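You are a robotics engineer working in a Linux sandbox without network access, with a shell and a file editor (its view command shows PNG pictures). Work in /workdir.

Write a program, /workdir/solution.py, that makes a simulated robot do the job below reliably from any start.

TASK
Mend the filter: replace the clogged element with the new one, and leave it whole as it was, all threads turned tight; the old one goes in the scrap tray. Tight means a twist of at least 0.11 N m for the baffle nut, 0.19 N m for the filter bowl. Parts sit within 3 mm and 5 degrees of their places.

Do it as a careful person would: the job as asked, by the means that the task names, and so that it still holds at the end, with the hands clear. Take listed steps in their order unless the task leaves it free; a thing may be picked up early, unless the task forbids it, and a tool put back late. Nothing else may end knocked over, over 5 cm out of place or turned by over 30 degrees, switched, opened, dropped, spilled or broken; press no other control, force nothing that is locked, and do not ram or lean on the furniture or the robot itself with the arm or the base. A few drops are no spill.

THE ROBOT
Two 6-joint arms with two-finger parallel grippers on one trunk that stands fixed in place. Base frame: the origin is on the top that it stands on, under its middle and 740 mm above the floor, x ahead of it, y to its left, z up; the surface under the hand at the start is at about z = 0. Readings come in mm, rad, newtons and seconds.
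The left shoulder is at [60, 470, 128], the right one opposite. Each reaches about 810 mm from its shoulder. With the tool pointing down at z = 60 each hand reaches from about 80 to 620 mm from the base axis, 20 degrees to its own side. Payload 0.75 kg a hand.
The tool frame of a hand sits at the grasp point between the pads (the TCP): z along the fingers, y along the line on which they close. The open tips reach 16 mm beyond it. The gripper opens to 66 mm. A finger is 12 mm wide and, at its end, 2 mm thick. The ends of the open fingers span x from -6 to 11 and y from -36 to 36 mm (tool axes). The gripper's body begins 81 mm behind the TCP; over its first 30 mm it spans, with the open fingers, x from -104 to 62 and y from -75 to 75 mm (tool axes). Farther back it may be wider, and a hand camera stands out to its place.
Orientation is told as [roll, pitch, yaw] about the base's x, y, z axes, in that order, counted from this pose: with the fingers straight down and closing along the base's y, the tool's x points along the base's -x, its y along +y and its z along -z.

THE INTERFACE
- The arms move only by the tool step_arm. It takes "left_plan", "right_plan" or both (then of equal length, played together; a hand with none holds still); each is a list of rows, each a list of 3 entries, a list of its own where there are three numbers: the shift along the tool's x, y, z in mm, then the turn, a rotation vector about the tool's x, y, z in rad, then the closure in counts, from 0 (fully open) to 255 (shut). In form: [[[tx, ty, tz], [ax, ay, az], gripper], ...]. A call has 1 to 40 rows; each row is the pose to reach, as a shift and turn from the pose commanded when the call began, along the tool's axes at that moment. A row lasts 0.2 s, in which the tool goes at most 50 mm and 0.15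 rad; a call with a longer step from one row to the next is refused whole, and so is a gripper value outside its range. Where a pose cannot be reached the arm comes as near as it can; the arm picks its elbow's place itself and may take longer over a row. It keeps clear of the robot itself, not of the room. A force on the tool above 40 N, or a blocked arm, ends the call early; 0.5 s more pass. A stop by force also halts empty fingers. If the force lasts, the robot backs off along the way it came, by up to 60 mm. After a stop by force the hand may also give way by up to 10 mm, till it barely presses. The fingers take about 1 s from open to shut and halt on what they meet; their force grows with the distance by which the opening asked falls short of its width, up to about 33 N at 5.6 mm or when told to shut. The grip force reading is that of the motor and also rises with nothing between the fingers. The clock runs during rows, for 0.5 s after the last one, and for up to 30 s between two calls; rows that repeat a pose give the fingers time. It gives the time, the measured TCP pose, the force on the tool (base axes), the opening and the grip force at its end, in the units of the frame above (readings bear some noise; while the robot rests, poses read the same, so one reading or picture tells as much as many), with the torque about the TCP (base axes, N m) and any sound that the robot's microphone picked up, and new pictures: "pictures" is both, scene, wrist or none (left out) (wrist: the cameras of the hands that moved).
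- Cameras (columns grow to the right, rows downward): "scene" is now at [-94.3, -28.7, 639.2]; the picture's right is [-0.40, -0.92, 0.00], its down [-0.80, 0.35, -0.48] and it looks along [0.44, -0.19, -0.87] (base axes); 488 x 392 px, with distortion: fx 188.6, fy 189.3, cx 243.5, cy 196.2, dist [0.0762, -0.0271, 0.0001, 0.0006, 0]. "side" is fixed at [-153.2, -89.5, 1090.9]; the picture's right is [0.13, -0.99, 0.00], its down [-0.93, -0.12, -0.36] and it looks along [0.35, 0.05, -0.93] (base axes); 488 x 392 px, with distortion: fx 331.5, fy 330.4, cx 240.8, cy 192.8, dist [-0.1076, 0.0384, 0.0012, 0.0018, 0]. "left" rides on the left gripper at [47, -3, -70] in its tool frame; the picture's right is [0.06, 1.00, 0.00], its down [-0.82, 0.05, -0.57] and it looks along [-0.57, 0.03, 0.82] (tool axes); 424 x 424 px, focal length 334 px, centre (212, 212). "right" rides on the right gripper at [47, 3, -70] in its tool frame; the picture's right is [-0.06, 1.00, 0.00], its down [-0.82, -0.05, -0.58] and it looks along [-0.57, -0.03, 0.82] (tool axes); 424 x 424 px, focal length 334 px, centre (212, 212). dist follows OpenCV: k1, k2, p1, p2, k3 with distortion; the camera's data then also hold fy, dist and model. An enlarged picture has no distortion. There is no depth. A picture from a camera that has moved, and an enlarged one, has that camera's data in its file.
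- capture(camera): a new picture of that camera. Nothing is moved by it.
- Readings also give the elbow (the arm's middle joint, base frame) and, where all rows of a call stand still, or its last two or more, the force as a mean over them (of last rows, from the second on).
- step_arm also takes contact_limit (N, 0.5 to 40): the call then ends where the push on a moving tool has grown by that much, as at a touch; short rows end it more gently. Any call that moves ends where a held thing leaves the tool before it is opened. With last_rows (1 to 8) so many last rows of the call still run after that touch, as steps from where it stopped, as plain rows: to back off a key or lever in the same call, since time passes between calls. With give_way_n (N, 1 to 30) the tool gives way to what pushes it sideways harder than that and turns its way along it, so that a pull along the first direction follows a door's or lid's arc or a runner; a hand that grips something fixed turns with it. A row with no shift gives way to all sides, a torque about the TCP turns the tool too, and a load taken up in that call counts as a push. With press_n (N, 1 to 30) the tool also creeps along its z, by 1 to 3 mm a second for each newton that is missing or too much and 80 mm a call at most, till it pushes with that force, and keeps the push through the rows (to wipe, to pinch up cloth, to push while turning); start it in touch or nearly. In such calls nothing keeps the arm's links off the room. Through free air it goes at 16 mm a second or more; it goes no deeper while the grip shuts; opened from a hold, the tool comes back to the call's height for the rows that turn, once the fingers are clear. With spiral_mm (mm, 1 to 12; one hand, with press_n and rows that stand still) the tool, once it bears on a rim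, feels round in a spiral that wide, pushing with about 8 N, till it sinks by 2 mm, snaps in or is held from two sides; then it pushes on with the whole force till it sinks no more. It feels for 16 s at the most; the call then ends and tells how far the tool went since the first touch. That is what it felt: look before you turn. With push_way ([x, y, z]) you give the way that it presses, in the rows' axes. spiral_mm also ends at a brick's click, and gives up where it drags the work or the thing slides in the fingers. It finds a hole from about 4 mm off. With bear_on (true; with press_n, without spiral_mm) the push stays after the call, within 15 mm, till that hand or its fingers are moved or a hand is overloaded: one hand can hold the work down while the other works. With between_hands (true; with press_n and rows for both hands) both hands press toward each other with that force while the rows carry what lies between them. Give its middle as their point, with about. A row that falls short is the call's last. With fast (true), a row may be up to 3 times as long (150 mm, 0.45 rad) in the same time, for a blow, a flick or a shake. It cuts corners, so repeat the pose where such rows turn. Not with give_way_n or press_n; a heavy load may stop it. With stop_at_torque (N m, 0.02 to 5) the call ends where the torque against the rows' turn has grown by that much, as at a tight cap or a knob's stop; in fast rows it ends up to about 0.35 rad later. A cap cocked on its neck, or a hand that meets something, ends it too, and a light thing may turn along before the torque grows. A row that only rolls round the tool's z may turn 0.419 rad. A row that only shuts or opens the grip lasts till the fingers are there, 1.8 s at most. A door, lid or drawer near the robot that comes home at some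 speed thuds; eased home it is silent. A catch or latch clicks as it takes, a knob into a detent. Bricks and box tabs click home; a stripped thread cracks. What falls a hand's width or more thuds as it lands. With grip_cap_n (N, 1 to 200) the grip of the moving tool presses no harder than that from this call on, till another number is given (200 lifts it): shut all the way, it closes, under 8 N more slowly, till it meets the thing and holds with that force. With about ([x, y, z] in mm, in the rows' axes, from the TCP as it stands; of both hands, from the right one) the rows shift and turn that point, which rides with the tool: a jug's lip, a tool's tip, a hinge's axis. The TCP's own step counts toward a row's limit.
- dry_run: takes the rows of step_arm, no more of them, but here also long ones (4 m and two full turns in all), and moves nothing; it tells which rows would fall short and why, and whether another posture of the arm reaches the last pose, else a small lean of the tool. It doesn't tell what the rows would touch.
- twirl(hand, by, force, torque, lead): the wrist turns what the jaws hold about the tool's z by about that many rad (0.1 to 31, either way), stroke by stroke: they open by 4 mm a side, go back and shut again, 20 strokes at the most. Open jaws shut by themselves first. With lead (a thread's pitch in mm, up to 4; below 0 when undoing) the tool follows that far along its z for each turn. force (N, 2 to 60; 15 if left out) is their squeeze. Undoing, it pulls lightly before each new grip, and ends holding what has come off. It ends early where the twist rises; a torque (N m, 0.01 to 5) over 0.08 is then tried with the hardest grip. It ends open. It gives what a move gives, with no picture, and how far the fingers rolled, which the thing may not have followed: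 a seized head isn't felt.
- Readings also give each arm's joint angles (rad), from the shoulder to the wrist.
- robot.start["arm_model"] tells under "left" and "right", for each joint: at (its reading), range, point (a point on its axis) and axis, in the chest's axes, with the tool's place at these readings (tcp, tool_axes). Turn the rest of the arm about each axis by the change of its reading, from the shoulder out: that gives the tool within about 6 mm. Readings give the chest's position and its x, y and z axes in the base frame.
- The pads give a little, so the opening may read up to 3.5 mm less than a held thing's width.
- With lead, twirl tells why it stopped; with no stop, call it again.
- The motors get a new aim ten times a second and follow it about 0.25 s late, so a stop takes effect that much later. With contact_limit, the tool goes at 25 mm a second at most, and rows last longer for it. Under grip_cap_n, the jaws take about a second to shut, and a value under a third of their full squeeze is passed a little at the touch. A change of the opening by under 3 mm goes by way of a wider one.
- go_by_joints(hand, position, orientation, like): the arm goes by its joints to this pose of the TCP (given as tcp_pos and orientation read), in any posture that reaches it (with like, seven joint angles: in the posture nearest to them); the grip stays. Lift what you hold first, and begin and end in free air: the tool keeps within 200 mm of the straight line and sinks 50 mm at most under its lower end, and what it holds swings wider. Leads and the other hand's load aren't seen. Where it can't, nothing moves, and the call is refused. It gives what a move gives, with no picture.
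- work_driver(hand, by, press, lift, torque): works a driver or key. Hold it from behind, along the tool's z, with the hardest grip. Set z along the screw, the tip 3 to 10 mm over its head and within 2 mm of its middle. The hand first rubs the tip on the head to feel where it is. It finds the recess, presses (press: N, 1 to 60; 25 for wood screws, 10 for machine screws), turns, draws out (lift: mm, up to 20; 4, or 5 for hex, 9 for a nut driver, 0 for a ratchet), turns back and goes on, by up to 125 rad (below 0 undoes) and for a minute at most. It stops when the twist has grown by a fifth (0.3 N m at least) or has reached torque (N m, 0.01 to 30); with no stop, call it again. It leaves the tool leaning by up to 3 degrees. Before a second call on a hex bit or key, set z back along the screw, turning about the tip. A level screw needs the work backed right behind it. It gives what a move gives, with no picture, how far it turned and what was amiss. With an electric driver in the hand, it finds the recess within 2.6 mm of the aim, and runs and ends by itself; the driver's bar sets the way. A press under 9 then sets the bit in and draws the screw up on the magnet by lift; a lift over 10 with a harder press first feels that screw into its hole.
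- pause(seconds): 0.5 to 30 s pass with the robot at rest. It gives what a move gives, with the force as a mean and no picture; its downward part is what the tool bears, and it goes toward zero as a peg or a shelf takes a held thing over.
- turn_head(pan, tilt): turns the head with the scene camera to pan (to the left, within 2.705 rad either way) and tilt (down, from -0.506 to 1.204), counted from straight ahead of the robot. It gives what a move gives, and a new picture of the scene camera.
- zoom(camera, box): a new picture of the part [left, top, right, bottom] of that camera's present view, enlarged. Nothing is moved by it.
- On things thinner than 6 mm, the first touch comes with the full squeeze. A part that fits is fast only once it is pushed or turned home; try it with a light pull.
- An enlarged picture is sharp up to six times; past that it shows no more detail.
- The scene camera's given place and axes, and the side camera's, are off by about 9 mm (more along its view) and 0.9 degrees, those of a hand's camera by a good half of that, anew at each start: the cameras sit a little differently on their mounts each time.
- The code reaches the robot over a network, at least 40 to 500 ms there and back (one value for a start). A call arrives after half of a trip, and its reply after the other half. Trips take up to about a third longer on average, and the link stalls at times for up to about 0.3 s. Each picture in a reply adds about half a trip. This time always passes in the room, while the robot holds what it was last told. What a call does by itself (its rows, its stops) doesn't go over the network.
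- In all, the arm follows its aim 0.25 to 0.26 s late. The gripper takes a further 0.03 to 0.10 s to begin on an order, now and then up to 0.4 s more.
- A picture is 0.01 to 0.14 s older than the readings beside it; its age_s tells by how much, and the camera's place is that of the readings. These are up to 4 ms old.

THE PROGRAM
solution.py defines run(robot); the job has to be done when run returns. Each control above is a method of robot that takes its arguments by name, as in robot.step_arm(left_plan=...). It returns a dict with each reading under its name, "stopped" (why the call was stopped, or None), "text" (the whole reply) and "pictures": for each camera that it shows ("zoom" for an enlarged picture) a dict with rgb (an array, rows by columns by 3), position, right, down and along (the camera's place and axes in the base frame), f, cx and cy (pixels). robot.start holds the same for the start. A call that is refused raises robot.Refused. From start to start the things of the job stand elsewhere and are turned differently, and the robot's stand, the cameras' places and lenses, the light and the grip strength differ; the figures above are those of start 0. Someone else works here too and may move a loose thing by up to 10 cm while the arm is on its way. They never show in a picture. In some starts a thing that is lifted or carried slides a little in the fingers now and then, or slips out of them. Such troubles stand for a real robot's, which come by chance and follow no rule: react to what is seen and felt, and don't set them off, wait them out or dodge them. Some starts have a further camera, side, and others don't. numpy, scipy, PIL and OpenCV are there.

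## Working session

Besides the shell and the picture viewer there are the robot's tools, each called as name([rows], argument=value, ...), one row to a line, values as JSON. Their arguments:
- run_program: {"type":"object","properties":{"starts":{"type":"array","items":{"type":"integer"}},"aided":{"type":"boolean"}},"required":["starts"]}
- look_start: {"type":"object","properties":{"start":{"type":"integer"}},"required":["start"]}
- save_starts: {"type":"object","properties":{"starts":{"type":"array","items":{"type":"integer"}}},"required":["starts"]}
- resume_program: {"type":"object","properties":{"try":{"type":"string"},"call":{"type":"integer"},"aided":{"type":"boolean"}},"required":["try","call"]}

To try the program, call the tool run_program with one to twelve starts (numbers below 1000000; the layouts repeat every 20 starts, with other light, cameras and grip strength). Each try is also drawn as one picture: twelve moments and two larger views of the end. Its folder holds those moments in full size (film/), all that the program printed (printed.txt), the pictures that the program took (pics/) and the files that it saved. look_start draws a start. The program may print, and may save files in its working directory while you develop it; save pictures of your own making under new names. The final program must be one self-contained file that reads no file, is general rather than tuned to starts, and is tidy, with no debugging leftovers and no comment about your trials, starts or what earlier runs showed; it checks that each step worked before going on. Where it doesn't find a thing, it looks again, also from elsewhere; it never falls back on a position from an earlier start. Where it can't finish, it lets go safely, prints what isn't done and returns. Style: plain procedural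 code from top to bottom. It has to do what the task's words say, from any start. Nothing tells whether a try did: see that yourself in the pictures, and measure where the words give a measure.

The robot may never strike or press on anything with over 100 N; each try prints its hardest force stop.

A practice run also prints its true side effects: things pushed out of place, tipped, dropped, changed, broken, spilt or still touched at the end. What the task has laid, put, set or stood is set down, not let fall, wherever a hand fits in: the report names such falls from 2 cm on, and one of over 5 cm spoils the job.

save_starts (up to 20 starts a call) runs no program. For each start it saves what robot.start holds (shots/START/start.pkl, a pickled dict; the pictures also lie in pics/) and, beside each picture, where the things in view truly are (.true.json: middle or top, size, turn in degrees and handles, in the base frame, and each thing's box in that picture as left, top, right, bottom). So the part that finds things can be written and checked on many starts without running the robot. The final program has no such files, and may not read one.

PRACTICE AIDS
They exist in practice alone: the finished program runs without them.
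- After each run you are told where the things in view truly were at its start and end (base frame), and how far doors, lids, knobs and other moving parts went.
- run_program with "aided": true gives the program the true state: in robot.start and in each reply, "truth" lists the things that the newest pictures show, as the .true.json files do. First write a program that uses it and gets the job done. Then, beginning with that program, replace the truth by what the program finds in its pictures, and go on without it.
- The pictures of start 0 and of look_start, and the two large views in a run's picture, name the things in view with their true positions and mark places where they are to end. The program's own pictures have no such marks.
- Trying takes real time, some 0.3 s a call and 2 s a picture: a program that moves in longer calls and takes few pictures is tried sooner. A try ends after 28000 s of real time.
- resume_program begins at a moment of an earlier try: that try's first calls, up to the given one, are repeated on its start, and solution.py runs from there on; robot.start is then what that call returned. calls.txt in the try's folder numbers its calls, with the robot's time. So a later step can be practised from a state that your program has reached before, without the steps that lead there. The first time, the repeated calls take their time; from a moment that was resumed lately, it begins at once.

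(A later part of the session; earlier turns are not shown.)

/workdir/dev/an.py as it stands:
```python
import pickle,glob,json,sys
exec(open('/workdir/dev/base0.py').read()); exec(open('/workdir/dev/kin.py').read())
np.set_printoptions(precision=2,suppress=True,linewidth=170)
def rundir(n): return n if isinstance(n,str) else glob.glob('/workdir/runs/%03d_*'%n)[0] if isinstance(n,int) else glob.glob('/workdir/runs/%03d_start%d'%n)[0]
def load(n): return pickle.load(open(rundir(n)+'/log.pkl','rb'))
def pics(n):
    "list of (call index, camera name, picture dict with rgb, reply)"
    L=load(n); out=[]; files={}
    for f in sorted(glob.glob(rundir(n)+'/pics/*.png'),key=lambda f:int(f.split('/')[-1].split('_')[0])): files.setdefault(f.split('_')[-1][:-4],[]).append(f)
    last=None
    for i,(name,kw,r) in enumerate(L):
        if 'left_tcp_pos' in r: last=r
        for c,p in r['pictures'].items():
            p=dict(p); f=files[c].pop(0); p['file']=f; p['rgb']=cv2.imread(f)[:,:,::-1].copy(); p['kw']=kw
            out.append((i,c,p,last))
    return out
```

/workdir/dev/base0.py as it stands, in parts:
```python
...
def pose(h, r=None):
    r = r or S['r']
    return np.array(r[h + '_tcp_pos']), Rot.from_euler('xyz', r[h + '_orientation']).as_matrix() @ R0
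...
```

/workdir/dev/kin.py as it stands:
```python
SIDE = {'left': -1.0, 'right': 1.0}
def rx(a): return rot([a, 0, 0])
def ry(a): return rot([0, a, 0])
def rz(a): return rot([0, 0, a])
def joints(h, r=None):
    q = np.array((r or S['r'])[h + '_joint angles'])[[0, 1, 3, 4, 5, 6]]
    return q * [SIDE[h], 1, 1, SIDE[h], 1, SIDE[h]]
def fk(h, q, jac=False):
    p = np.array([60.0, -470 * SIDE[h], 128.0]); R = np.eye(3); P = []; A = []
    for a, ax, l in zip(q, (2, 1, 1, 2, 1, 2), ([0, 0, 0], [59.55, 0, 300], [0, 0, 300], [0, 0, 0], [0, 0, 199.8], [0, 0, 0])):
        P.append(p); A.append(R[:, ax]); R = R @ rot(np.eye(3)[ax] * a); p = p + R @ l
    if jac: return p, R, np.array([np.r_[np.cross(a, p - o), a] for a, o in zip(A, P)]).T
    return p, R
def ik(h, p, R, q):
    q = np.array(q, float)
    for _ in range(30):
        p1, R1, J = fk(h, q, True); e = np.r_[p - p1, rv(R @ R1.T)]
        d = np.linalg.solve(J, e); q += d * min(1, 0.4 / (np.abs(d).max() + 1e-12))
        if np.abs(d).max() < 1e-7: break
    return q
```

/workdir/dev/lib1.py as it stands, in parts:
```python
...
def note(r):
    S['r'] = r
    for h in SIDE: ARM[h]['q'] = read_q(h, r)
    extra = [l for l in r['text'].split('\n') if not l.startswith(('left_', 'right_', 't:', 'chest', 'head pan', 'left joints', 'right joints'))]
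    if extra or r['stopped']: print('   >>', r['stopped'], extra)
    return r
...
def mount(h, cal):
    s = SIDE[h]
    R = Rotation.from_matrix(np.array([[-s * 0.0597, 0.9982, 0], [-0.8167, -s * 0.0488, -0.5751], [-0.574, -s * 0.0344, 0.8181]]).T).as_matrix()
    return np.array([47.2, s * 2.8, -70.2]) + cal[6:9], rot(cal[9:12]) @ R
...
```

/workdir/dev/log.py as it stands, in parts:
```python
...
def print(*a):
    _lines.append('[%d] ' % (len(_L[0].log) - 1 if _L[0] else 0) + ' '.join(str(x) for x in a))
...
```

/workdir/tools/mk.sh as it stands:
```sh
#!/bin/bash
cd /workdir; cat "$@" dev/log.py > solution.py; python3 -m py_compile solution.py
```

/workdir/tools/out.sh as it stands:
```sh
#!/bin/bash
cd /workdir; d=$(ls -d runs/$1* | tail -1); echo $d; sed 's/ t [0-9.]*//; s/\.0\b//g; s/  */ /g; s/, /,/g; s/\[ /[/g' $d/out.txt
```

View /workdir/runs/009_start0/film.png

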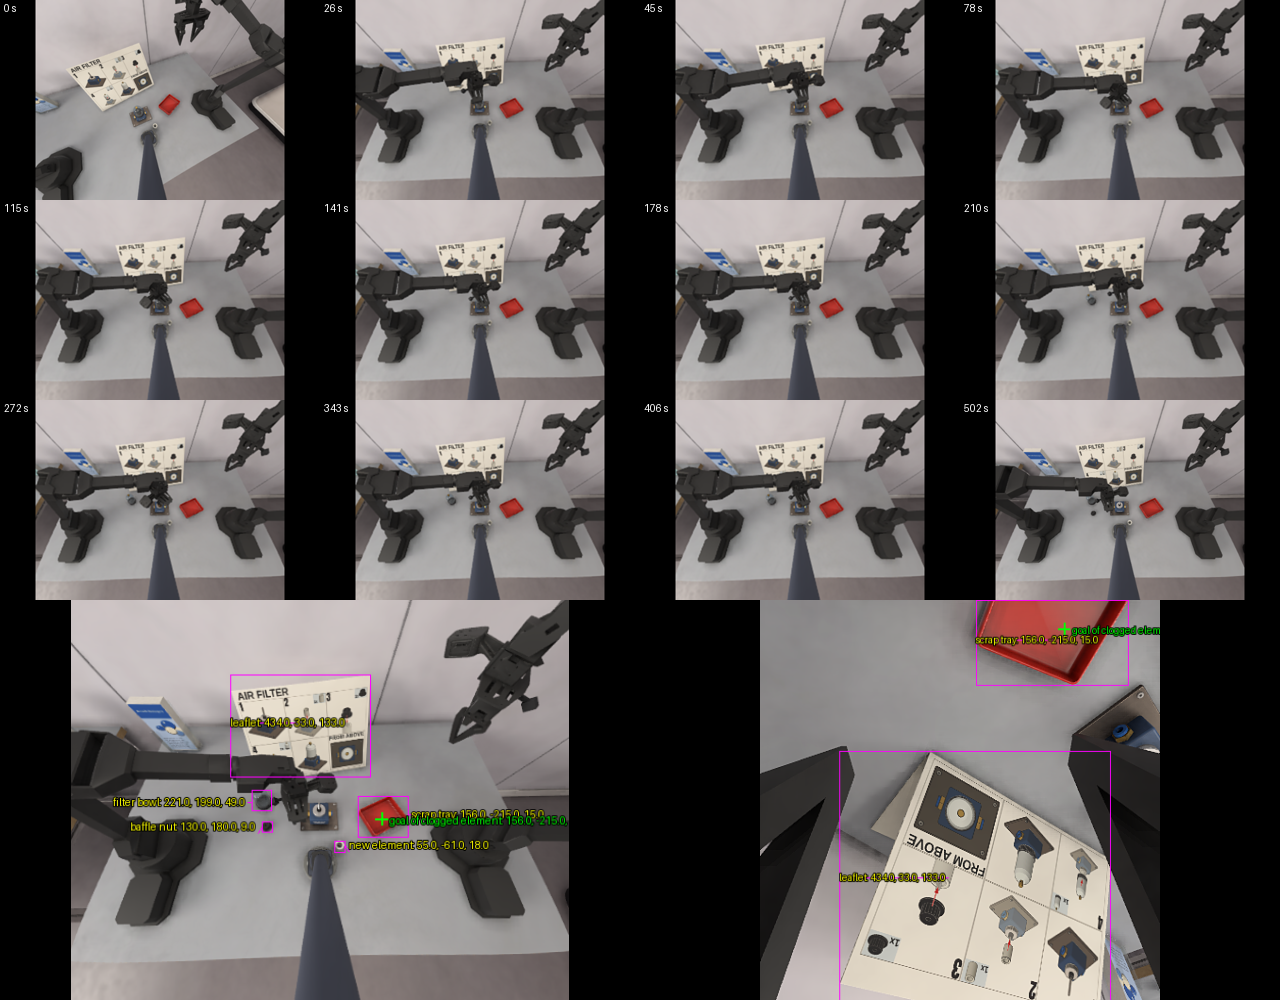

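```bash
cd /workdir
cat > /tmp/c.py <<'E'
exec(open('/workdir/dev/an.py').read())
P=pics(9)
def get(i): return [x for x in P if x[0]>=i][0][2]['rgb']
tiles=[]
for i,(u,v,w),g in ((215,(195,170,160),0.5),(226,(208,88,100),0.5),(104,(205,260,120),0.5),(87,(198,130,190),0.6),(87,(180,320,130),1),(100,(200,130,190),0.6),(242,(192,185,170),0.6),(260,(195,310,170),1)):
    im=get(i)[max(0,v-w//2):v+w//2,u-w//2:u+w//2]
    im=(255*(im/255.)**g).astype(np.uint8)
    tiles.append(cv2.resize(im,(480,480),interpolation=cv2.INTER_CUBIC))
cv2.imwrite('/tmp/m.png',np.vstack([np.hstack(tiles[:4]),np.hstack(tiles[4:])])[:,:,::-1])
E
python3 /tmp/c.py; tools/out.sh 011 | cut -c1-220 | tail -60
```

```text
runs/011_start0
[14] grip p [260.07 107.22 26.9 ] lean [-0.24 -0.42] roll -0.08 F [3.1,-5,-0.5] T [0.09,0.04,0] op 26.3 33 ([260,106,19],-74,1,[0,37])
[32] probe from [165.7 -0.2 99.7] p [166.8 -0.2 91.9] roll -0.26 Fz 12 Tz 0.02 op 26.3 ([167,-1],-80,0,[66,102])
[47] probe from [163.4 3.5 99.1] p [163.6 1.6 83.8] roll -0.27 Fz 12 Tz 0.03 op 26.3 ([164,0],-80,0,[58,94])
[59] probe from [167.9 -0.1 100. ] p [168.7 -0.7 91.8] roll -0.26 Fz 13.4 Tz -0.03 op 26.3 ([169,-2],-80,1,[66,102])
[74] probe from [164.1 0.4 100.1] p [164.1 0.3 83.7] roll -0.27 Fz 12.2 Tz 0.04 op 26.3 ([164,-1],-80,0,[58,94])
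[83] grip p [128.56 180.94 19.22] lean [-0.19 0.39] roll -0.08 F [0,-1.2,6.6] T [0.12,-0.04,-0.03] op 23.1 33 ([129,180,9],-32,0,[0,17])
[92] probe from [164.8 -0.5 140.1] p [165.9 0.1 125.7] roll -0.27 Fz 13 Tz 0.03 op 23.1 ([167,-1],-21,0,[106,123])
[103] probe from [164.4 0.9 139.4] p [165.7 -0. 125.6] roll -0.27 Fz 9 Tz -0.04 op 23.1 ([166,-2],-21,1,[106,123])
[118] probe from [164. -1.7 139.2] p [164.5 -0.4 125. ] roll -0.27 Fz 13.9 Tz 0.02 op 23.1 ([165,-2],-21,0,[105,122])
[133] probe from [166.6 1.1 140.1] p [165.2 0.1 125.4] roll -0.27 Fz 9.7 Tz 0 op 23.1 ([166,-1],-21,0,[105,123])
[143] probe from [163.8 2.2 139.6] p [163.4 1.7 119.8] roll -0.27 Fz 7.5 Tz 0.02 op 23.1 ([164,0],-21,0,[100,117])
[158] probe from [164.1 -1.1 139.2] p [163.2 -1.6 127.2] roll -0.28 Fz 10 Tz 0.01 op 23.1 ([164,-4],-21,0,[106,123])
[168] probe from [167.2 -0.3 140.3] p [166.8 0.7 127.1] roll -0.26 Fz 14 Tz -0.01 op 23.1 ([168,-2],-21,0,[106,123])
[182] probe from [164.2 3.7 139.9] p [163.1 2.4 121.4] roll -0.28 Fz 7.6 Tz 0 op 23.1 ([164,0],-21,0,[100,117])
[196] probe from [163.5 0.2 140.2] p [166. -0.7 127.2] roll -0.27 Fz 14.5 Tz 0.04 op 23.1 ([167,-3],-21,0,[106,123])
[197] stroke 0 p [165.3 -2.3 127.4] roll 2.53 Fz 0.4 Tz 0.02 op 23.1 ([164,-1],178,1,[106,123])
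[275] >> stopped in row 14 (left hand): the torque grew by the amount asked; the commanded pose is now the measured one ['stopped in row 14 (left hand): the torque grew by the amount asked; the commanded pose is now the 
[275] stroke 14 p [164.4 0.4 113.2] roll 1.16 Fz 0.4 Tz -0.19 op 23.2 ([164,0],169,0,[94,111])
[285] more p [164.2 -0. 115.3] roll -0.27 Fz -0.5 Tz 0.12 op 23.8 ([164,0],169,0,[94,111])
[286] more p [164.2 -0. 115.3] roll -0.25 Fz 1.9 Tz 0.22 op 23.8 ([164,0],168,0,[94,111])
[287] more p [164.3 -0. 115.3] roll -0.23 Fz 2.4 Tz 0.23 op 23.8 ([164,0],167,0,[94,111])
[288] more p [164.2 -0. 115.3] roll -0.17 Fz 0 Tz 0.25 op 23.8 ([164,0],164,0,[94,111])
[289] more p [164.1 0.1 115.3] roll -0.10 Fz 0.8 Tz 0.27 op 23.8 ([164,0],162,0,[94,111])
[290] more p [164.1 0.3 115.3] roll -0.03 Fz 0.1 Tz 0.2 op 23.8 ([164,0],162,0,[94,111])
[291] more p [164.1 0.2 115.3] roll 0.05 Fz 0.4 Tz 0.14 op 23.7 ([164,0],161,0,[94,111])
[292] more p [164. 0.7 115.3] roll 0.14 Fz 1.8 Tz 0.05 op 23.2 ([164,0],161,0,[94,111])
[293] more p [164. 0.3 115.3] roll 0.19 Fz 2.6 Tz 0.19 op 23.4 ([164,0],161,0,[94,111])
[294] more p [164. 0.6 115.3] roll 0.24 Fz -0.6 Tz 0.3 op 23.4 ([164,0],161,0,[94,111])
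[295] more p [164. 0.8 115.3] roll 0.31 Fz 0 Tz 0.34 op 23.4 ([164,0],159,0,[94,111])
[296] more p [164.1 1. 115.4] roll 0.38 Fz 0.2 Tz 0.36 op 23.4 ([164,0],157,0,[94,111])
[297] more p [164.4 1.5 115.4] roll 0.45 Fz 0.7 Tz 0.36 op 23.5 ([164,0],157,0,[94,111])
[298] more p [164.8 2.3 115.3] roll 0.53 Fz 4 Tz 0.37 op 23.8 ([164,0],156,0,[94,111])
[317] grip p [221.94 199.63 54.87] lean [-0.11 -0.14] roll -0.08 F [-0.5,0.2,-1] T [-0.01,-0.02,-0.02] op 48.5 32.7 ([222,199,49],-46,0,[0,97])
[340] probe from [165.5 -1.7 120. ] p [164.3 0.2 109.2] roll -0.27 Fz 7.9 Tz 0.03 op 48.5 ([164,0],-53,0,[54,151])
[348] probe from [164.2 1.4 123.3] p [164.3 0.4 109.7] roll -0.28 Fz 7.9 Tz 0 op 48.5 ([164,0],-52,0,[54,151])
[361] probe from [166.5 2. 123.4] p [167.4 -0.9 114.5] roll -0.27 Fz 10.4 Tz 0.02 op 48.5 ([168,-2],-52,0,[58,155])
[375] probe from [163.2 -3.2 123.8] p [163.8 -4.5 114.6] roll -0.27 Fz 9.9 Tz 0.01 op 48.5 ([164,-5],-53,0,[58,155])
[388] probe from [164.4 -0.1 124.6] p [163.9 0.6 111.1] roll -0.27 Fz 9.4 Tz -0.04 op 48.5 ([164,0],-52,0,[54,151])
[389] stroke 0 p [164.2 -0.4 109.9] roll 2.52 Fz 6.4 Tz 0.09 op 48.5 ([164,0],148,0,[53,150])
[419] >> stopped in row 17 (left hand): the torque grew by the amount asked; the commanded pose is now the measured one ['stopped in row 17 (left hand): the torque grew by the amount asked; the commanded pose is now the 
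[419] stroke 6 p [164.7 -0. 102.8] roll 1.60 Fz 1.9 Tz -0.33 op 48.5 ([164,0],-41,0,[48,145])
[430] more p [164.6 -0.5 101.8] roll -0.28 Fz 0 Tz 0.18 op 49.7 ([164,0],-41,0,[48,145])
[431] more p [164.6 -0.6 101.7] roll -0.27 Fz 0.4 Tz 0.26 op 49.7 ([164,0],-41,0,[48,145])
[432] more p [164.5 -0.6 101.7] roll -0.25 Fz -0.2 Tz 0.28 op 49.7 ([164,0],-42,0,[48,145])
[433] more p [164.5 -0.6 101.7] roll -0.19 Fz 1.2 Tz 0.34 op 49.7 ([164,0],-46,0,[48,145])
[434] more p [164.5 -0.6 101.7] roll -0.12 Fz 0.5 Tz 0.37 op 49.7 ([164,0],-50,0,[48,145])
[435] more p [164.4 -0.6 101.6] roll -0.07 Fz 0.6 Tz 0.54 op 49.7 ([164,0],-53,0,[48,145])
[436] more p [164.3 -0.4 101.7] roll -0.00 Fz -0.7 Tz 0.58 op 50 ([164,0],-53,0,[48,145])
[437] more p [164.1 -1.3 101.7] roll 0.07 Fz 1.9 Tz 0.49 op 49.9 ([164,0],-53,0,[48,145])
[438] more p [164.1 -0.2 101.8] roll 0.19 Fz 0.7 Tz 0.14 op 49 ([164,0],-53,0,[48,145])
[439] more p [164.1 -0.2 101.8] roll 0.24 Fz 0.6 Tz 0.3 op 48.6 ([164,0],-53,0,[48,145])
[440] more p [164. -0.4 101.8] roll 0.28 Fz -0.2 Tz 0.59 op 48.5 ([164,0],-53,0,[48,145])
[441] more p [163.9 -0.9 101.8] roll 0.31 Fz 3.2 Tz 0.89 op 48.7 ([164,0],-53,0,[48,145])
[442] more p [163.8 -0.7 101.8] roll 0.39 Fz 1.2 Tz 0.83 op 49.1 ([164,0],-53,0,[48,145])
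[443] more p [164.1 -0.1 101.6] roll 0.44 Fz 3.6 Tz 0.9 op 49.6 ([164,0],-53,0,[48,145])
```

View /tmp/m.png

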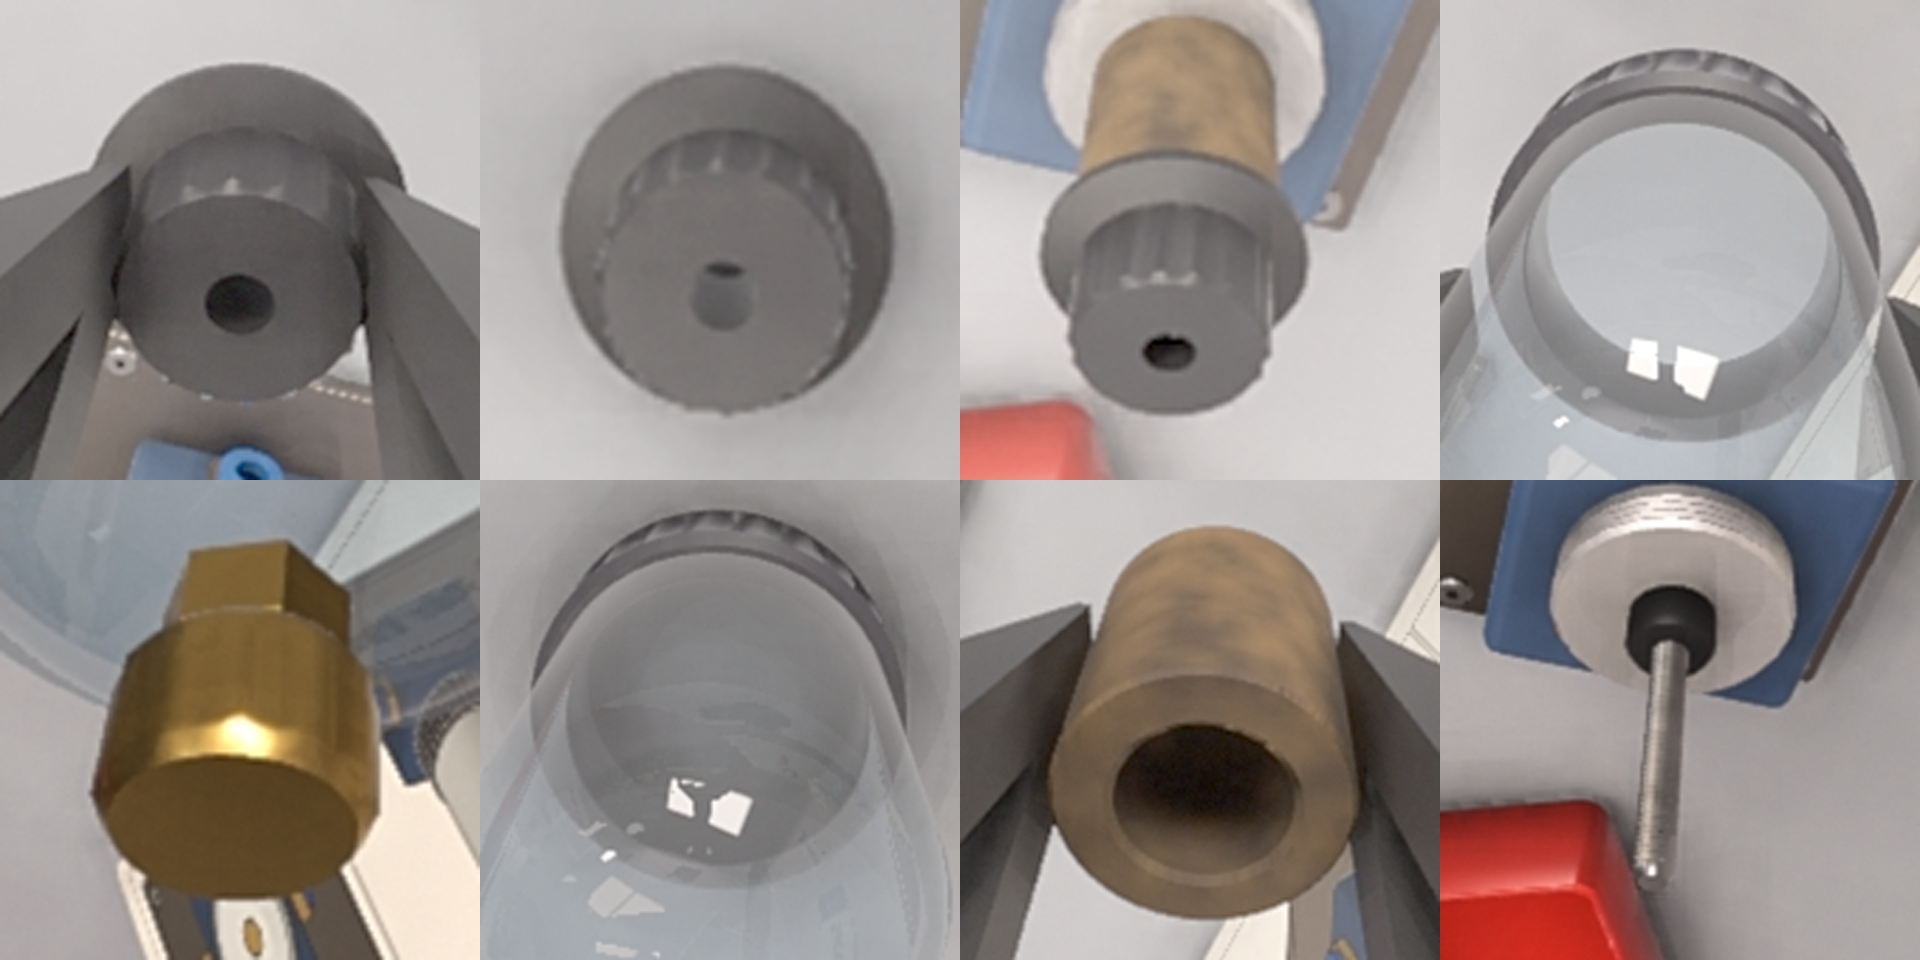

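```bash
mkdir -p /workdir/src && cd /workdir && cat > src/a.py <<'E'
"""Mend the air filter: bowl off, nut off, old element to the scrap tray, new element in, nut and bowl back on.

Lengths are in mm, angles in rad. The head camera maps the table; each arm then calibrates itself and its
camera against the filter's base plate, so that all places are in one frame.
"""
import cv2
import numpy as np
from scipy.ndimage import map_coordinates
from scipy.optimize import least_squares, minimize
from scipy.spatial.transform import Rotation

# The robot
SIDE = {'left': -1.0, 'right': 1.0}
UP = np.array([0.0, 0.0, 1.0])
POINT_DOWN = np.diag([-1.0, 1.0, -1.0])
LINKS = ((2, [0, 0, 0]), (1, [59.55, 0, 300]), (1, [0, 0, 300]), (2, [0, 0, 0]), (1, [0, 0, 199.8]), (2, [0, 0, 0]))
WIDE_OPEN = 65.7
# How far a joint's aim must lie from where the joint is to stop, when it turns back and when it turns forth.
FRICTION_LEAD = np.array([[1, -20, -12, -12, -4, 0], [5, 3, 5, -6, 4, 7]]) / 1000
# Spread of what is calibrated: 6 joint offsets, the camera's shift and turn, the plate's shift and turn.
CALIBRATION_SPREAD = np.array([.02, .02, .02, .05, .05, .05, 3.5, 3.5, 3.5, .006, .006, .006, 10, 10, 1.5, .03])

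# The filter
SCREWS = np.array([[a * 43.3, b * 56.3, 9.0] for a in (-1, 1) for b in (-1, 1)])
KNOB = np.array([0.0, 0.0, 141.0])

link = {}    # the robot and its latest reply
arms = {}    # per hand: joint angles, aims, calibration, load
table = {}   # where things are


class GiveUp(Exception):
    """A step cannot be done."""


class Slipped(Exception):
    """The held part has left the fingers."""


E
cat > src/b.py <<'E'
# ---------------------------------------------------------------- geometry

def turn(vector):
    return cv2.Rodrigues(np.asarray(vector, float))[0]


def turn_vector(R):
    return Rotation.from_matrix(R).as_rotvec()


def flat(angle):
    return np.array([np.cos(angle), np.sin(angle), 0.0])


def length(v):
    return np.linalg.norm(v, axis=-1)


def unit(v):
    return v / (length(v)[..., None] + 1e-9)


def down(yaw, lean=0.0):
    """Tool axes with the fingers down and the hand camera facing yaw; with lean the fingers point that way too."""
    return turn(yaw * UP) @ turn([0, -lean, 0]) @ POINT_DOWN


def shoulder(hand):
    return np.array([60.0, -470 * SIDE[hand], 128.0])


def heading(hand, p):
    d = p - shoulder(hand)
    return np.arctan2(d[1], d[0])


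def reach(hand, p):
    return length((p - shoulder(hand))[..., :2])


def forward(hand, q):
    """The tool's place, its axes and the Jacobian at joint angles q."""
    p, R, pivots, axes = shoulder(hand), np.eye(3), [], []
    for angle, (axis, offset) in zip(q, LINKS):
        pivots.append(p)
        axes.append(R[:, axis])
        R = R @ turn(np.eye(3)[axis] * angle)
        p = p + R @ offset
    return p, R, np.hstack([np.cross(axes, p - np.array(pivots)), axes]).T


def inverse(hand, p, R, q):
    """The joint angles near q for a tool pose."""
    q = np.array(q, float)
    for _ in range(40):
        at, axes, jacobian = forward(hand, q)
        step = np.linalg.lstsq(jacobian, np.r_[p - at, turn_vector(R @ axes.T)], rcond=None)[0]
        largest = np.abs(step).max()
        if largest < 1e-6:
            break
        q += step * min(1, 0.3 / largest)
    return q


def tool(hand, q=None, cal=None):
    """Where the tool truly is."""
    cal = arms[hand]['cal'] if cal is None else cal
    p, R, _ = forward(hand, (arms[hand]['q'] if q is None else q) + cal[:6])
    return p + cal[12:15], R


def joints_for(hand, p, R, q):
    """The joint readings near q at which the tool truly has this pose."""
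    cal = arms[hand]['cal']
    return inverse(hand, p - cal[12:15], R, q + cal[:6]) - cal[:6]


# ---------------------------------------------------------------- moving

def take_reply(reply):
    link['reply'] = reply
    for hand, s in SIDE.items():
        coarse = np.array(reply[hand + '_joint angles'])[[0, 1, 3, 4, 5, 6]] * [s, 1, 1, s, 1, s]
        R = Rotation.from_euler('xyz', reply[hand + '_orientation']).as_matrix() @ POINT_DOWN
        arms[hand]['q'] = inverse(hand, np.array(reply[hand + '_tcp_pos']), R, coarse)
    dbg_reply(reply)  # DBG
    return reply


def reading(hand, name):
    return link['reply'][hand + '_' + name]


def connect(robot):
    link['robot'] = robot
    table.clear()
    for hand in SIDE:
        arms[hand] = dict(cal=np.zeros(16), lead=FRICTION_LEAD.copy(), grip=0, views=[], load=None)
    take_reply(robot.pause(seconds=0.5))
    for arm in arms.values():
        arm['aim'] = arm['q'].copy()


def play(hand, aims, **options):
    """Send joint aims to the arm, one row each."""
    arm = arms[hand]
    for first in range(0, len(aims), 40):
        start, axes, _ = forward(hand, arm['aim'])
        rows = []
        for aim in aims[first:first + 40]:
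            p, R, _ = forward(hand, aim)
            rows.append([(axes.T @ (p - start)).tolist(), turn_vector(axes.T @ R).tolist(), arm['grip']])
        reply = take_reply(link['robot'].step_arm(**{hand + '_plan': rows}, **options))
        arm['aim'] = np.array(arm['q'] if reply['stopped'] else aim)
        if reply['stopped']:
            break
    return reply


def jaws(hand, opening):
    arms[hand]['grip'] = int(np.clip(round(255 * (1 - opening / WIDE_OPEN)), 0, 255))
    play(hand, [arms[hand]['aim']])
    return reading(hand, 'opening')


def drive(hand, path, free=True, **options):
    """Follow a joint path, leading each joint by its friction; short moves in free air refine the leads."""
    arm = arms[hand]
    lead, goal, way, aims = arm['lead'], arm['q'], np.zeros(6), []
    short = np.abs(path[-1] - goal).max() < 0.06
    for q in path:
        moves = np.abs(q - goal) > 0.0015
        way = np.where(moves, np.sign(q - goal), way)
        goal = np.where(moves, q, goal)
        aims.append(goal + lead.mean(0) + way * (lead[1] - lead[0]) / 2)
    q0 = arm['q']  # DBG
    reply = play(hand, aims + aims[-1:], **options)
    link['robot'].note('drive', hand=hand, q0=q0, goal=goal, way=way, aim=arm['aim'], q=arm['q'], free=free, n=len(path))  # DBG
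    if free and short and not reply['stopped']:
        for j in np.nonzero(way)[0]:
            k = int(way[j] > 0)
            lead[k, j] += 0.7 * (arm['aim'][j] - arm['q'][j] - lead[k, j])
    return reply


def move(hand, p, R, step=30, **options):
    """Go straight to a pose, by at most step a row."""
    start, axes = tool(hand)
    swing = turn_vector(R @ axes.T)
    rows = int(max(1, np.ceil(length(p - start) / step), np.ceil(length(swing) / 0.1)))
    path = [arms[hand]['q']]
    for share in np.arange(1, rows + 1) / rows:
        path.append(joints_for(hand, start + (p - start) * share, turn(swing * share) @ axes, path[-1]))
    return drive(hand, path[1:], **options)


def go(hand, p, R, step=30, within=1.0):
    """Go to a pose and correct what friction leaves."""
    for _ in range(6):
        move(hand, p, R, step)
        at, axes = tool(hand)
        if length((at - p) * [1, 1, 0.7]) < within and length(turn_vector(R @ axes.T)) < 0.02 * within:
            break


E
cat > src/c.py <<'E'
# ---------------------------------------------------------------- cameras

def camera_axes(cam):
    return np.array([cam['right'], cam['down'], cam['along']]).T


def placed(cam, p, R):
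    return dict(cam, position=p, right=R[:, 0], down=R[:, 1], along=R[:, 2])


def project(cam, points):
    """Columns and rows of points in a picture."""
    d = (np.asarray(points, float) - cam['position']) @ camera_axes(cam)
    x, y = (d[..., k] / np.maximum(d[..., 2], 1) for k in (0, 1))
    if 'dist' in cam:
        r2 = np.minimum(x * x + y * y, 3)
        gain = 1 + cam['dist'][0] * r2 + cam['dist'][1] * r2 * r2
        x, y = x * gain, y * gain
    return np.array([cam['cx'] + cam['f'] * x, cam['cy'] + cam.get('fy', cam['f']) * y])


def plan_view(cam, middle, half, z, scale):
    """The picture laid on the level z: rows run along x, columns along y, scale pixels to the mm."""
    steps = np.arange(-half, half + 1e-6, 1 / scale)
    x, y = np.meshgrid(middle[0] + steps, middle[1] + steps, indexing='ij')
    u, v = project(cam, np.stack([x, y, np.full_like(x, z)], -1)).astype(np.float32)
    return cv2.remap(cam['rgb'], u, v, cv2.INTER_CUBIC).astype(np.float32)


def head_view(p, times):
    """An enlarged picture of the head camera around a place."""
    cam = table['head']
    size = np.array(cam['rgb'].shape[1::-1])
    box = np.round(size / times)
    corner = np.clip(np.round(project(cam, p) - box / 2), 0, size - box)
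    return link['robot'].zoom(camera='scene', box=[int(v) for v in (*corner, *(corner + box))])['pictures']['zoom']


def camera_mount(hand, cal):
    s = SIDE[hand]
    axes = np.array([[-s * 0.0597, 0.9982, 0], [-0.8167, -s * 0.0488, -0.5751], [-0.574, -s * 0.0344, 0.8181]]).T
    return np.array([47.2, s * 2.8, -70.2]) + cal[6:9], turn(cal[9:12]) @ turn(turn_vector(axes))


def hand_camera(hand, picture, q=None, cal=None):
    """A hand camera's picture with the place where the camera truly is."""
    cal = arms[hand]['cal'] if cal is None else cal
    p, R = tool(hand, q, cal)
    offset, axes = camera_mount(hand, cal)
    return placed(picture, p + R @ offset, R @ axes)


def hand_view(hand):
    return hand_camera(hand, link['robot'].capture(camera=hand)['pictures'][hand])


# ---------------------------------------------------------------- calibration on the base plate

def ring_match(image, inner, outer, scale):
    """How much each pixel's surroundings look like a bright ring."""
    half = int(round((outer + 1.8) * scale))
    steps = np.arange(-half, half + 1) / scale
    radius = np.hypot(*np.meshgrid(steps, steps))
    ring = np.clip(outer + 0.5 - radius, 0, 1) * np.clip(radius - inner + 0.5, 0, 1)
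    ring = cv2.GaussianBlur(ring.astype(np.float32), (0, 0), 0.8)
    return np.pad(cv2.matchTemplate(image, ring, cv2.TM_CCOEFF_NORMED), half)


def summit(a, b, c):
    return np.clip((a - c) / (2 * (a - 2 * b + c) - 1e-9), -1, 1)


def find_screws(cam, middle, yaws, slack):
    """The plate's corner screws that a picture shows, as {index: place}."""
    scale, half = 2.5, 2 * (42 + slack // 2)
    match = ring_match(plan_view(cam, middle, half, SCREWS[0, 2], scale)[:, :, 2], 1.6, 4.1, scale)
    near = cv2.dilate(np.clip(match, 0.3, 1), np.ones((7, 7)))
    centre, k = int(half * scale), int(slack * scale)
    best, pattern = 0, None
    for size in np.arange(0.92, 1.09, 0.02):
        for yaw in yaws:
            cells = np.round((SCREWS @ turn(yaw * UP).T)[:, :2] * size * scale).astype(int) + centre
            total = sum(near[i - k:i + k + 1, j - k:j + k + 1] for i, j in cells)
            if total.max() > best:
                best, pattern = total.max(), cells + np.unravel_index(total.argmax(), total.shape) - k
    found = {}
    for n, cell in enumerate(pattern):
        window = match[cell[0] - 5:cell[0] + 6, cell[1] - 5:cell[1] + 6]
        i, j = cell - 5 + np.unravel_index(window.argmax(), window.shape)
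        fine = np.array([i + summit(*match[i - 1:i + 2, j]), j + summit(*match[i, j - 1:j + 2])])
        p = np.r_[middle[:2] + (fine - centre) / scale, SCREWS[0, 2]]
        pixel = project(cam, p)
        if match[i, j] > 0.55 and pixel.min() > 7 and (pixel + 7 < cam['rgb'].shape[1::-1]).all():
            found[n] = p
    return found


def find_knob(cam):
    """The middle of the bowl's brass knob in a close picture."""
    red, green, blue = cam['rgb'].astype(np.float32).transpose(2, 0, 1)
    brass = (np.minimum(red, 1.3 * green) - blue) / (red + 15) > 0.3
    disc = cv2.getStructuringElement(cv2.MORPH_ELLIPSE, (15, 15))
    count, _, stats, middles = cv2.connectedComponentsWithStats(cv2.morphologyEx(np.uint8(brass), cv2.MORPH_OPEN, disc))
    return middles[1 + np.argmax(stats[1:, cv2.CC_STAT_AREA])] if count > 1 else None


def find_fingertips(pictures):
    """The four corners of the fingertips: the fingers are what stays dark in all pictures."""
    brightest = np.max([cv2.GaussianBlur(p['rgb'].max(2), (0, 0), 0.6) for p in pictures], 0).astype(np.float32)
    corners = []
    for inward, left in ((1, 0), (-1, 212)):
        half = cv2.resize(brightest[80:260, left:left + 212], None, fx=4, fy=4, interpolation=cv2.INTER_CUBIC)
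        dark = half < (np.percentile(half, 8) + np.percentile(half, 60)) / 2
        _, labels, stats, _ = cv2.connectedComponentsWithStats(np.uint8(dark))
        v, u = np.nonzero(labels == 1 + np.argmax(stats[1:, cv2.CC_STAT_AREA]))
        for du, dv in ((0.7 * inward, -0.7), (inward, 0.12)):
            along = u * du + v * dv
            tip = along > along.max() - 1.5
            corners.append([u[tip].mean() / 4 - 0.375 + left, v[tip].mean() / 4 - 0.375 + 80])
    return np.array(corners)


def calibration_errors(cal, hand, fingertips):
    errors = [cal / CALIBRATION_SPREAD]
    for cam, q, points, pixels in arms[hand]['views']:
        marks = table['filter'] + points @ turn((table['yaw'] + cal[15]) * UP).T
        blur = np.where(points[:, 2:] > SCREWS[0, 2], 1.0, 0.4)
        errors.append(((project(hand_camera(hand, cam, q, cal), marks).T - pixels) / blur).ravel())
    if fingertips is not None:
        side = reading(hand, 'opening') / 2 + 0.25
        corners = [[x, y, 16] for y in (-side, side) for x in (8.6, -1.3)]
        errors.append((project(placed(cam, *camera_mount(hand, cal)), corners).T - fingertips).ravel() / 0.5)
    return np.concatenate(errors)


def calibrate(hand):
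    """Look at the closed filter from seven sides and fit the arm's joint offsets and its camera's mount."""
    arm, middle = arms[hand], table['filter']
    ahead = heading(hand, middle)
    back = turn(flat(ahead - np.pi / 2) * np.arcsin(np.clip((reach(hand, middle) - 490) / 350, 0, 0.6)))
    for n, (yaw, off, z) in enumerate(((0, 60, 205), (-1.1, 30, 190), (-2.1, 25, 190), (0, 25, 185),
                                       (1.1, 25, 190), (2.1, 25, 190), (0.3, 20, 180))):
        p = middle + 40 * UP + back @ ((z - 40) * UP - off * flat(ahead + yaw))
        p[2] = max(p[2], z)
        move(hand, p, back @ down(ahead + yaw))
        cam = hand_view(hand)
        screws = find_screws(cam, middle, table['yaw'] + np.arange(-0.16, 0.161, 0.02), 16 if n else 46)
        points, pixels = [SCREWS[k] for k in screws], [project(cam, s) for s in screws.values()]
        knob = find_knob(cam) if n else None
        if knob is not None:
            points, pixels = points + [KNOB], pixels + [knob]
        arm['views'].append((cam, arm['q'], np.reshape(points, (-1, 3)), np.reshape(pixels, (-1, 2))))
        fingertips = find_fingertips([view[0] for view in arm['views']]) if n >= 3 else None
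        for loss in ('linear', 'soft_l1'):
            fit = least_squares(calibration_errors, arm['cal'], x_scale=CALIBRATION_SPREAD, loss=loss, f_scale=2,
                                args=(hand, fingertips))
            arm['cal'] = fit.x
    print('cal', hand, [len(v[2]) for v in arm['views']], round(np.sqrt(np.mean(fit.fun ** 2)), 2), arm['cal'] * np.where(CALIBRATION_SPREAD < 1, 1000, 1))  # DBG
    link['robot'].note('cal', hand=hand, cal=arm['cal'])  # DBG


E
cat > dev/dbg.py <<'E'
def dbg_reply(r):
    extra = [l for l in r['text'].split('\n') if not l.startswith(('left_', 'right_', 't:', 'chest', 'head pan', 'left joints', 'right joints'))]
    if extra: print('   >>', extra)
def truth(r=None):
    out = {}
    for name, kw, d in link['robot'].log:
        out.update({t['name']: t for t in d.get('truth', []) if 'centre' in t})
    return out
def tr(name):
    t = truth().get(name)
    return (t['centre'], t['yaw'], t['tilt'], t['foot_top_z']) if t else ''
def show(h, tag='', name=None):
    r = link['reply']; p, R = tool(h)
    print(tag, 't%d' % r['t'], 'p', p.round(1), 'roll %.2f' % arms[h]['q'][5], 'Fz', r[h + '_contact_force'][2], 'Tz', r[h + '_ft_torque'][2], 'op', r[h + '_opening'], tr(name))
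E
cat > dev/e6.py <<'E'
def run(robot):
    connect(robot)
    for h in SIDE: move(h, tool(h)[0] * [1, 1, 0] + 335 * UP, tool(h)[1])
    home = {h: np.array([260, -430 * SIDE[h], 320.]) for h in SIDE}
    for h in SIDE: move(h, home[h], down(heading(h, home[h])))
    table['head'] = robot.turn_head(pan=0.0, tilt=1.1)['pictures']['scene']
    head_view([250, 0, 0], 2); T = truth()
    for y in (-170, 170): head_view([220, y, 0], 3.3)
    F = table['filter'] = np.array(T['filter bowl']['centre']) * [1, 1, 0]; table['yaw'] = 0.0
    N = 'new element'
    head_view(F, 6); head_view(T[N]['centre'], 6)
    E = np.array(T[N]['centre']) * [1, 1, 0]
    for h in sorted(SIDE, key=lambda h: -reach(h, E)):
        hd = heading(h, F)
        move(h, shoulder(h) * [1, 1, 0] + 330 * flat(hd) + 300 * UP, down(hd))
        calibrate(h)
        move(h, shoulder(h) * [1, 1, 0] + 330 * flat(hd) + 300 * UP, down(hd))
        if reach(h, E) > min(reach(g, E) for g in SIDE): move(h, home[h], down(heading(h, home[h])))
    hd = heading(h, E); R = down(hd)
    for z in (190, 110):
        go(h, E + z * UP - 30 * flat(hd), R, within=3) if z > 150 or length(E - F) > 130 else None
        hand_view(h); E1 = np.array(truth()[N]['centre']) * [1, 1, 0]
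        if length(E1 - E) > 2: print('MOVED', E, E1)
        E = E1
    if length(E - F) < 115: print('near'); return
    jaws(h, 45); go(h, E + 110 * UP, R, within=3)
    for k in range(3):
        go(h, E + 65 * UP, R, 15); hand_view(h); E1 = np.array(truth()[N]['centre']) * [1, 1, 0]
        if length(E1 - E) > 5: print('MOVED2', E, E1)
        E = E1
        go(h, E + 65 * UP, R, 15); go(h, E + 27 * UP, R, 10); jaws(h, 0); hand_view(h); show(h, 'grip', N)
        for d in ([0, 0, 60], [0, 0, 130], 130 * UP - 80 * flat(hd), [0, 0, 130], [0, 0, 40]):
            r = move(h, E + d, R, 15); hand_view(h); show(h, 'carry', N)
            if r['stopped'] or reading(h, 'opening') < 20:
                robot.pause(seconds=2); hand_view(h); head_view(E, 4); show(h, 'LOST', N); return
        move(h, E + 25 * UP, R, 4, free=False); jaws(h, 45)
    move(h, E + 130 * UP, R)
E
tools/mk.sh src/a.py src/b.py src/c.py dev/dbg.py dev/e6.py
```

```text
(no output)
```

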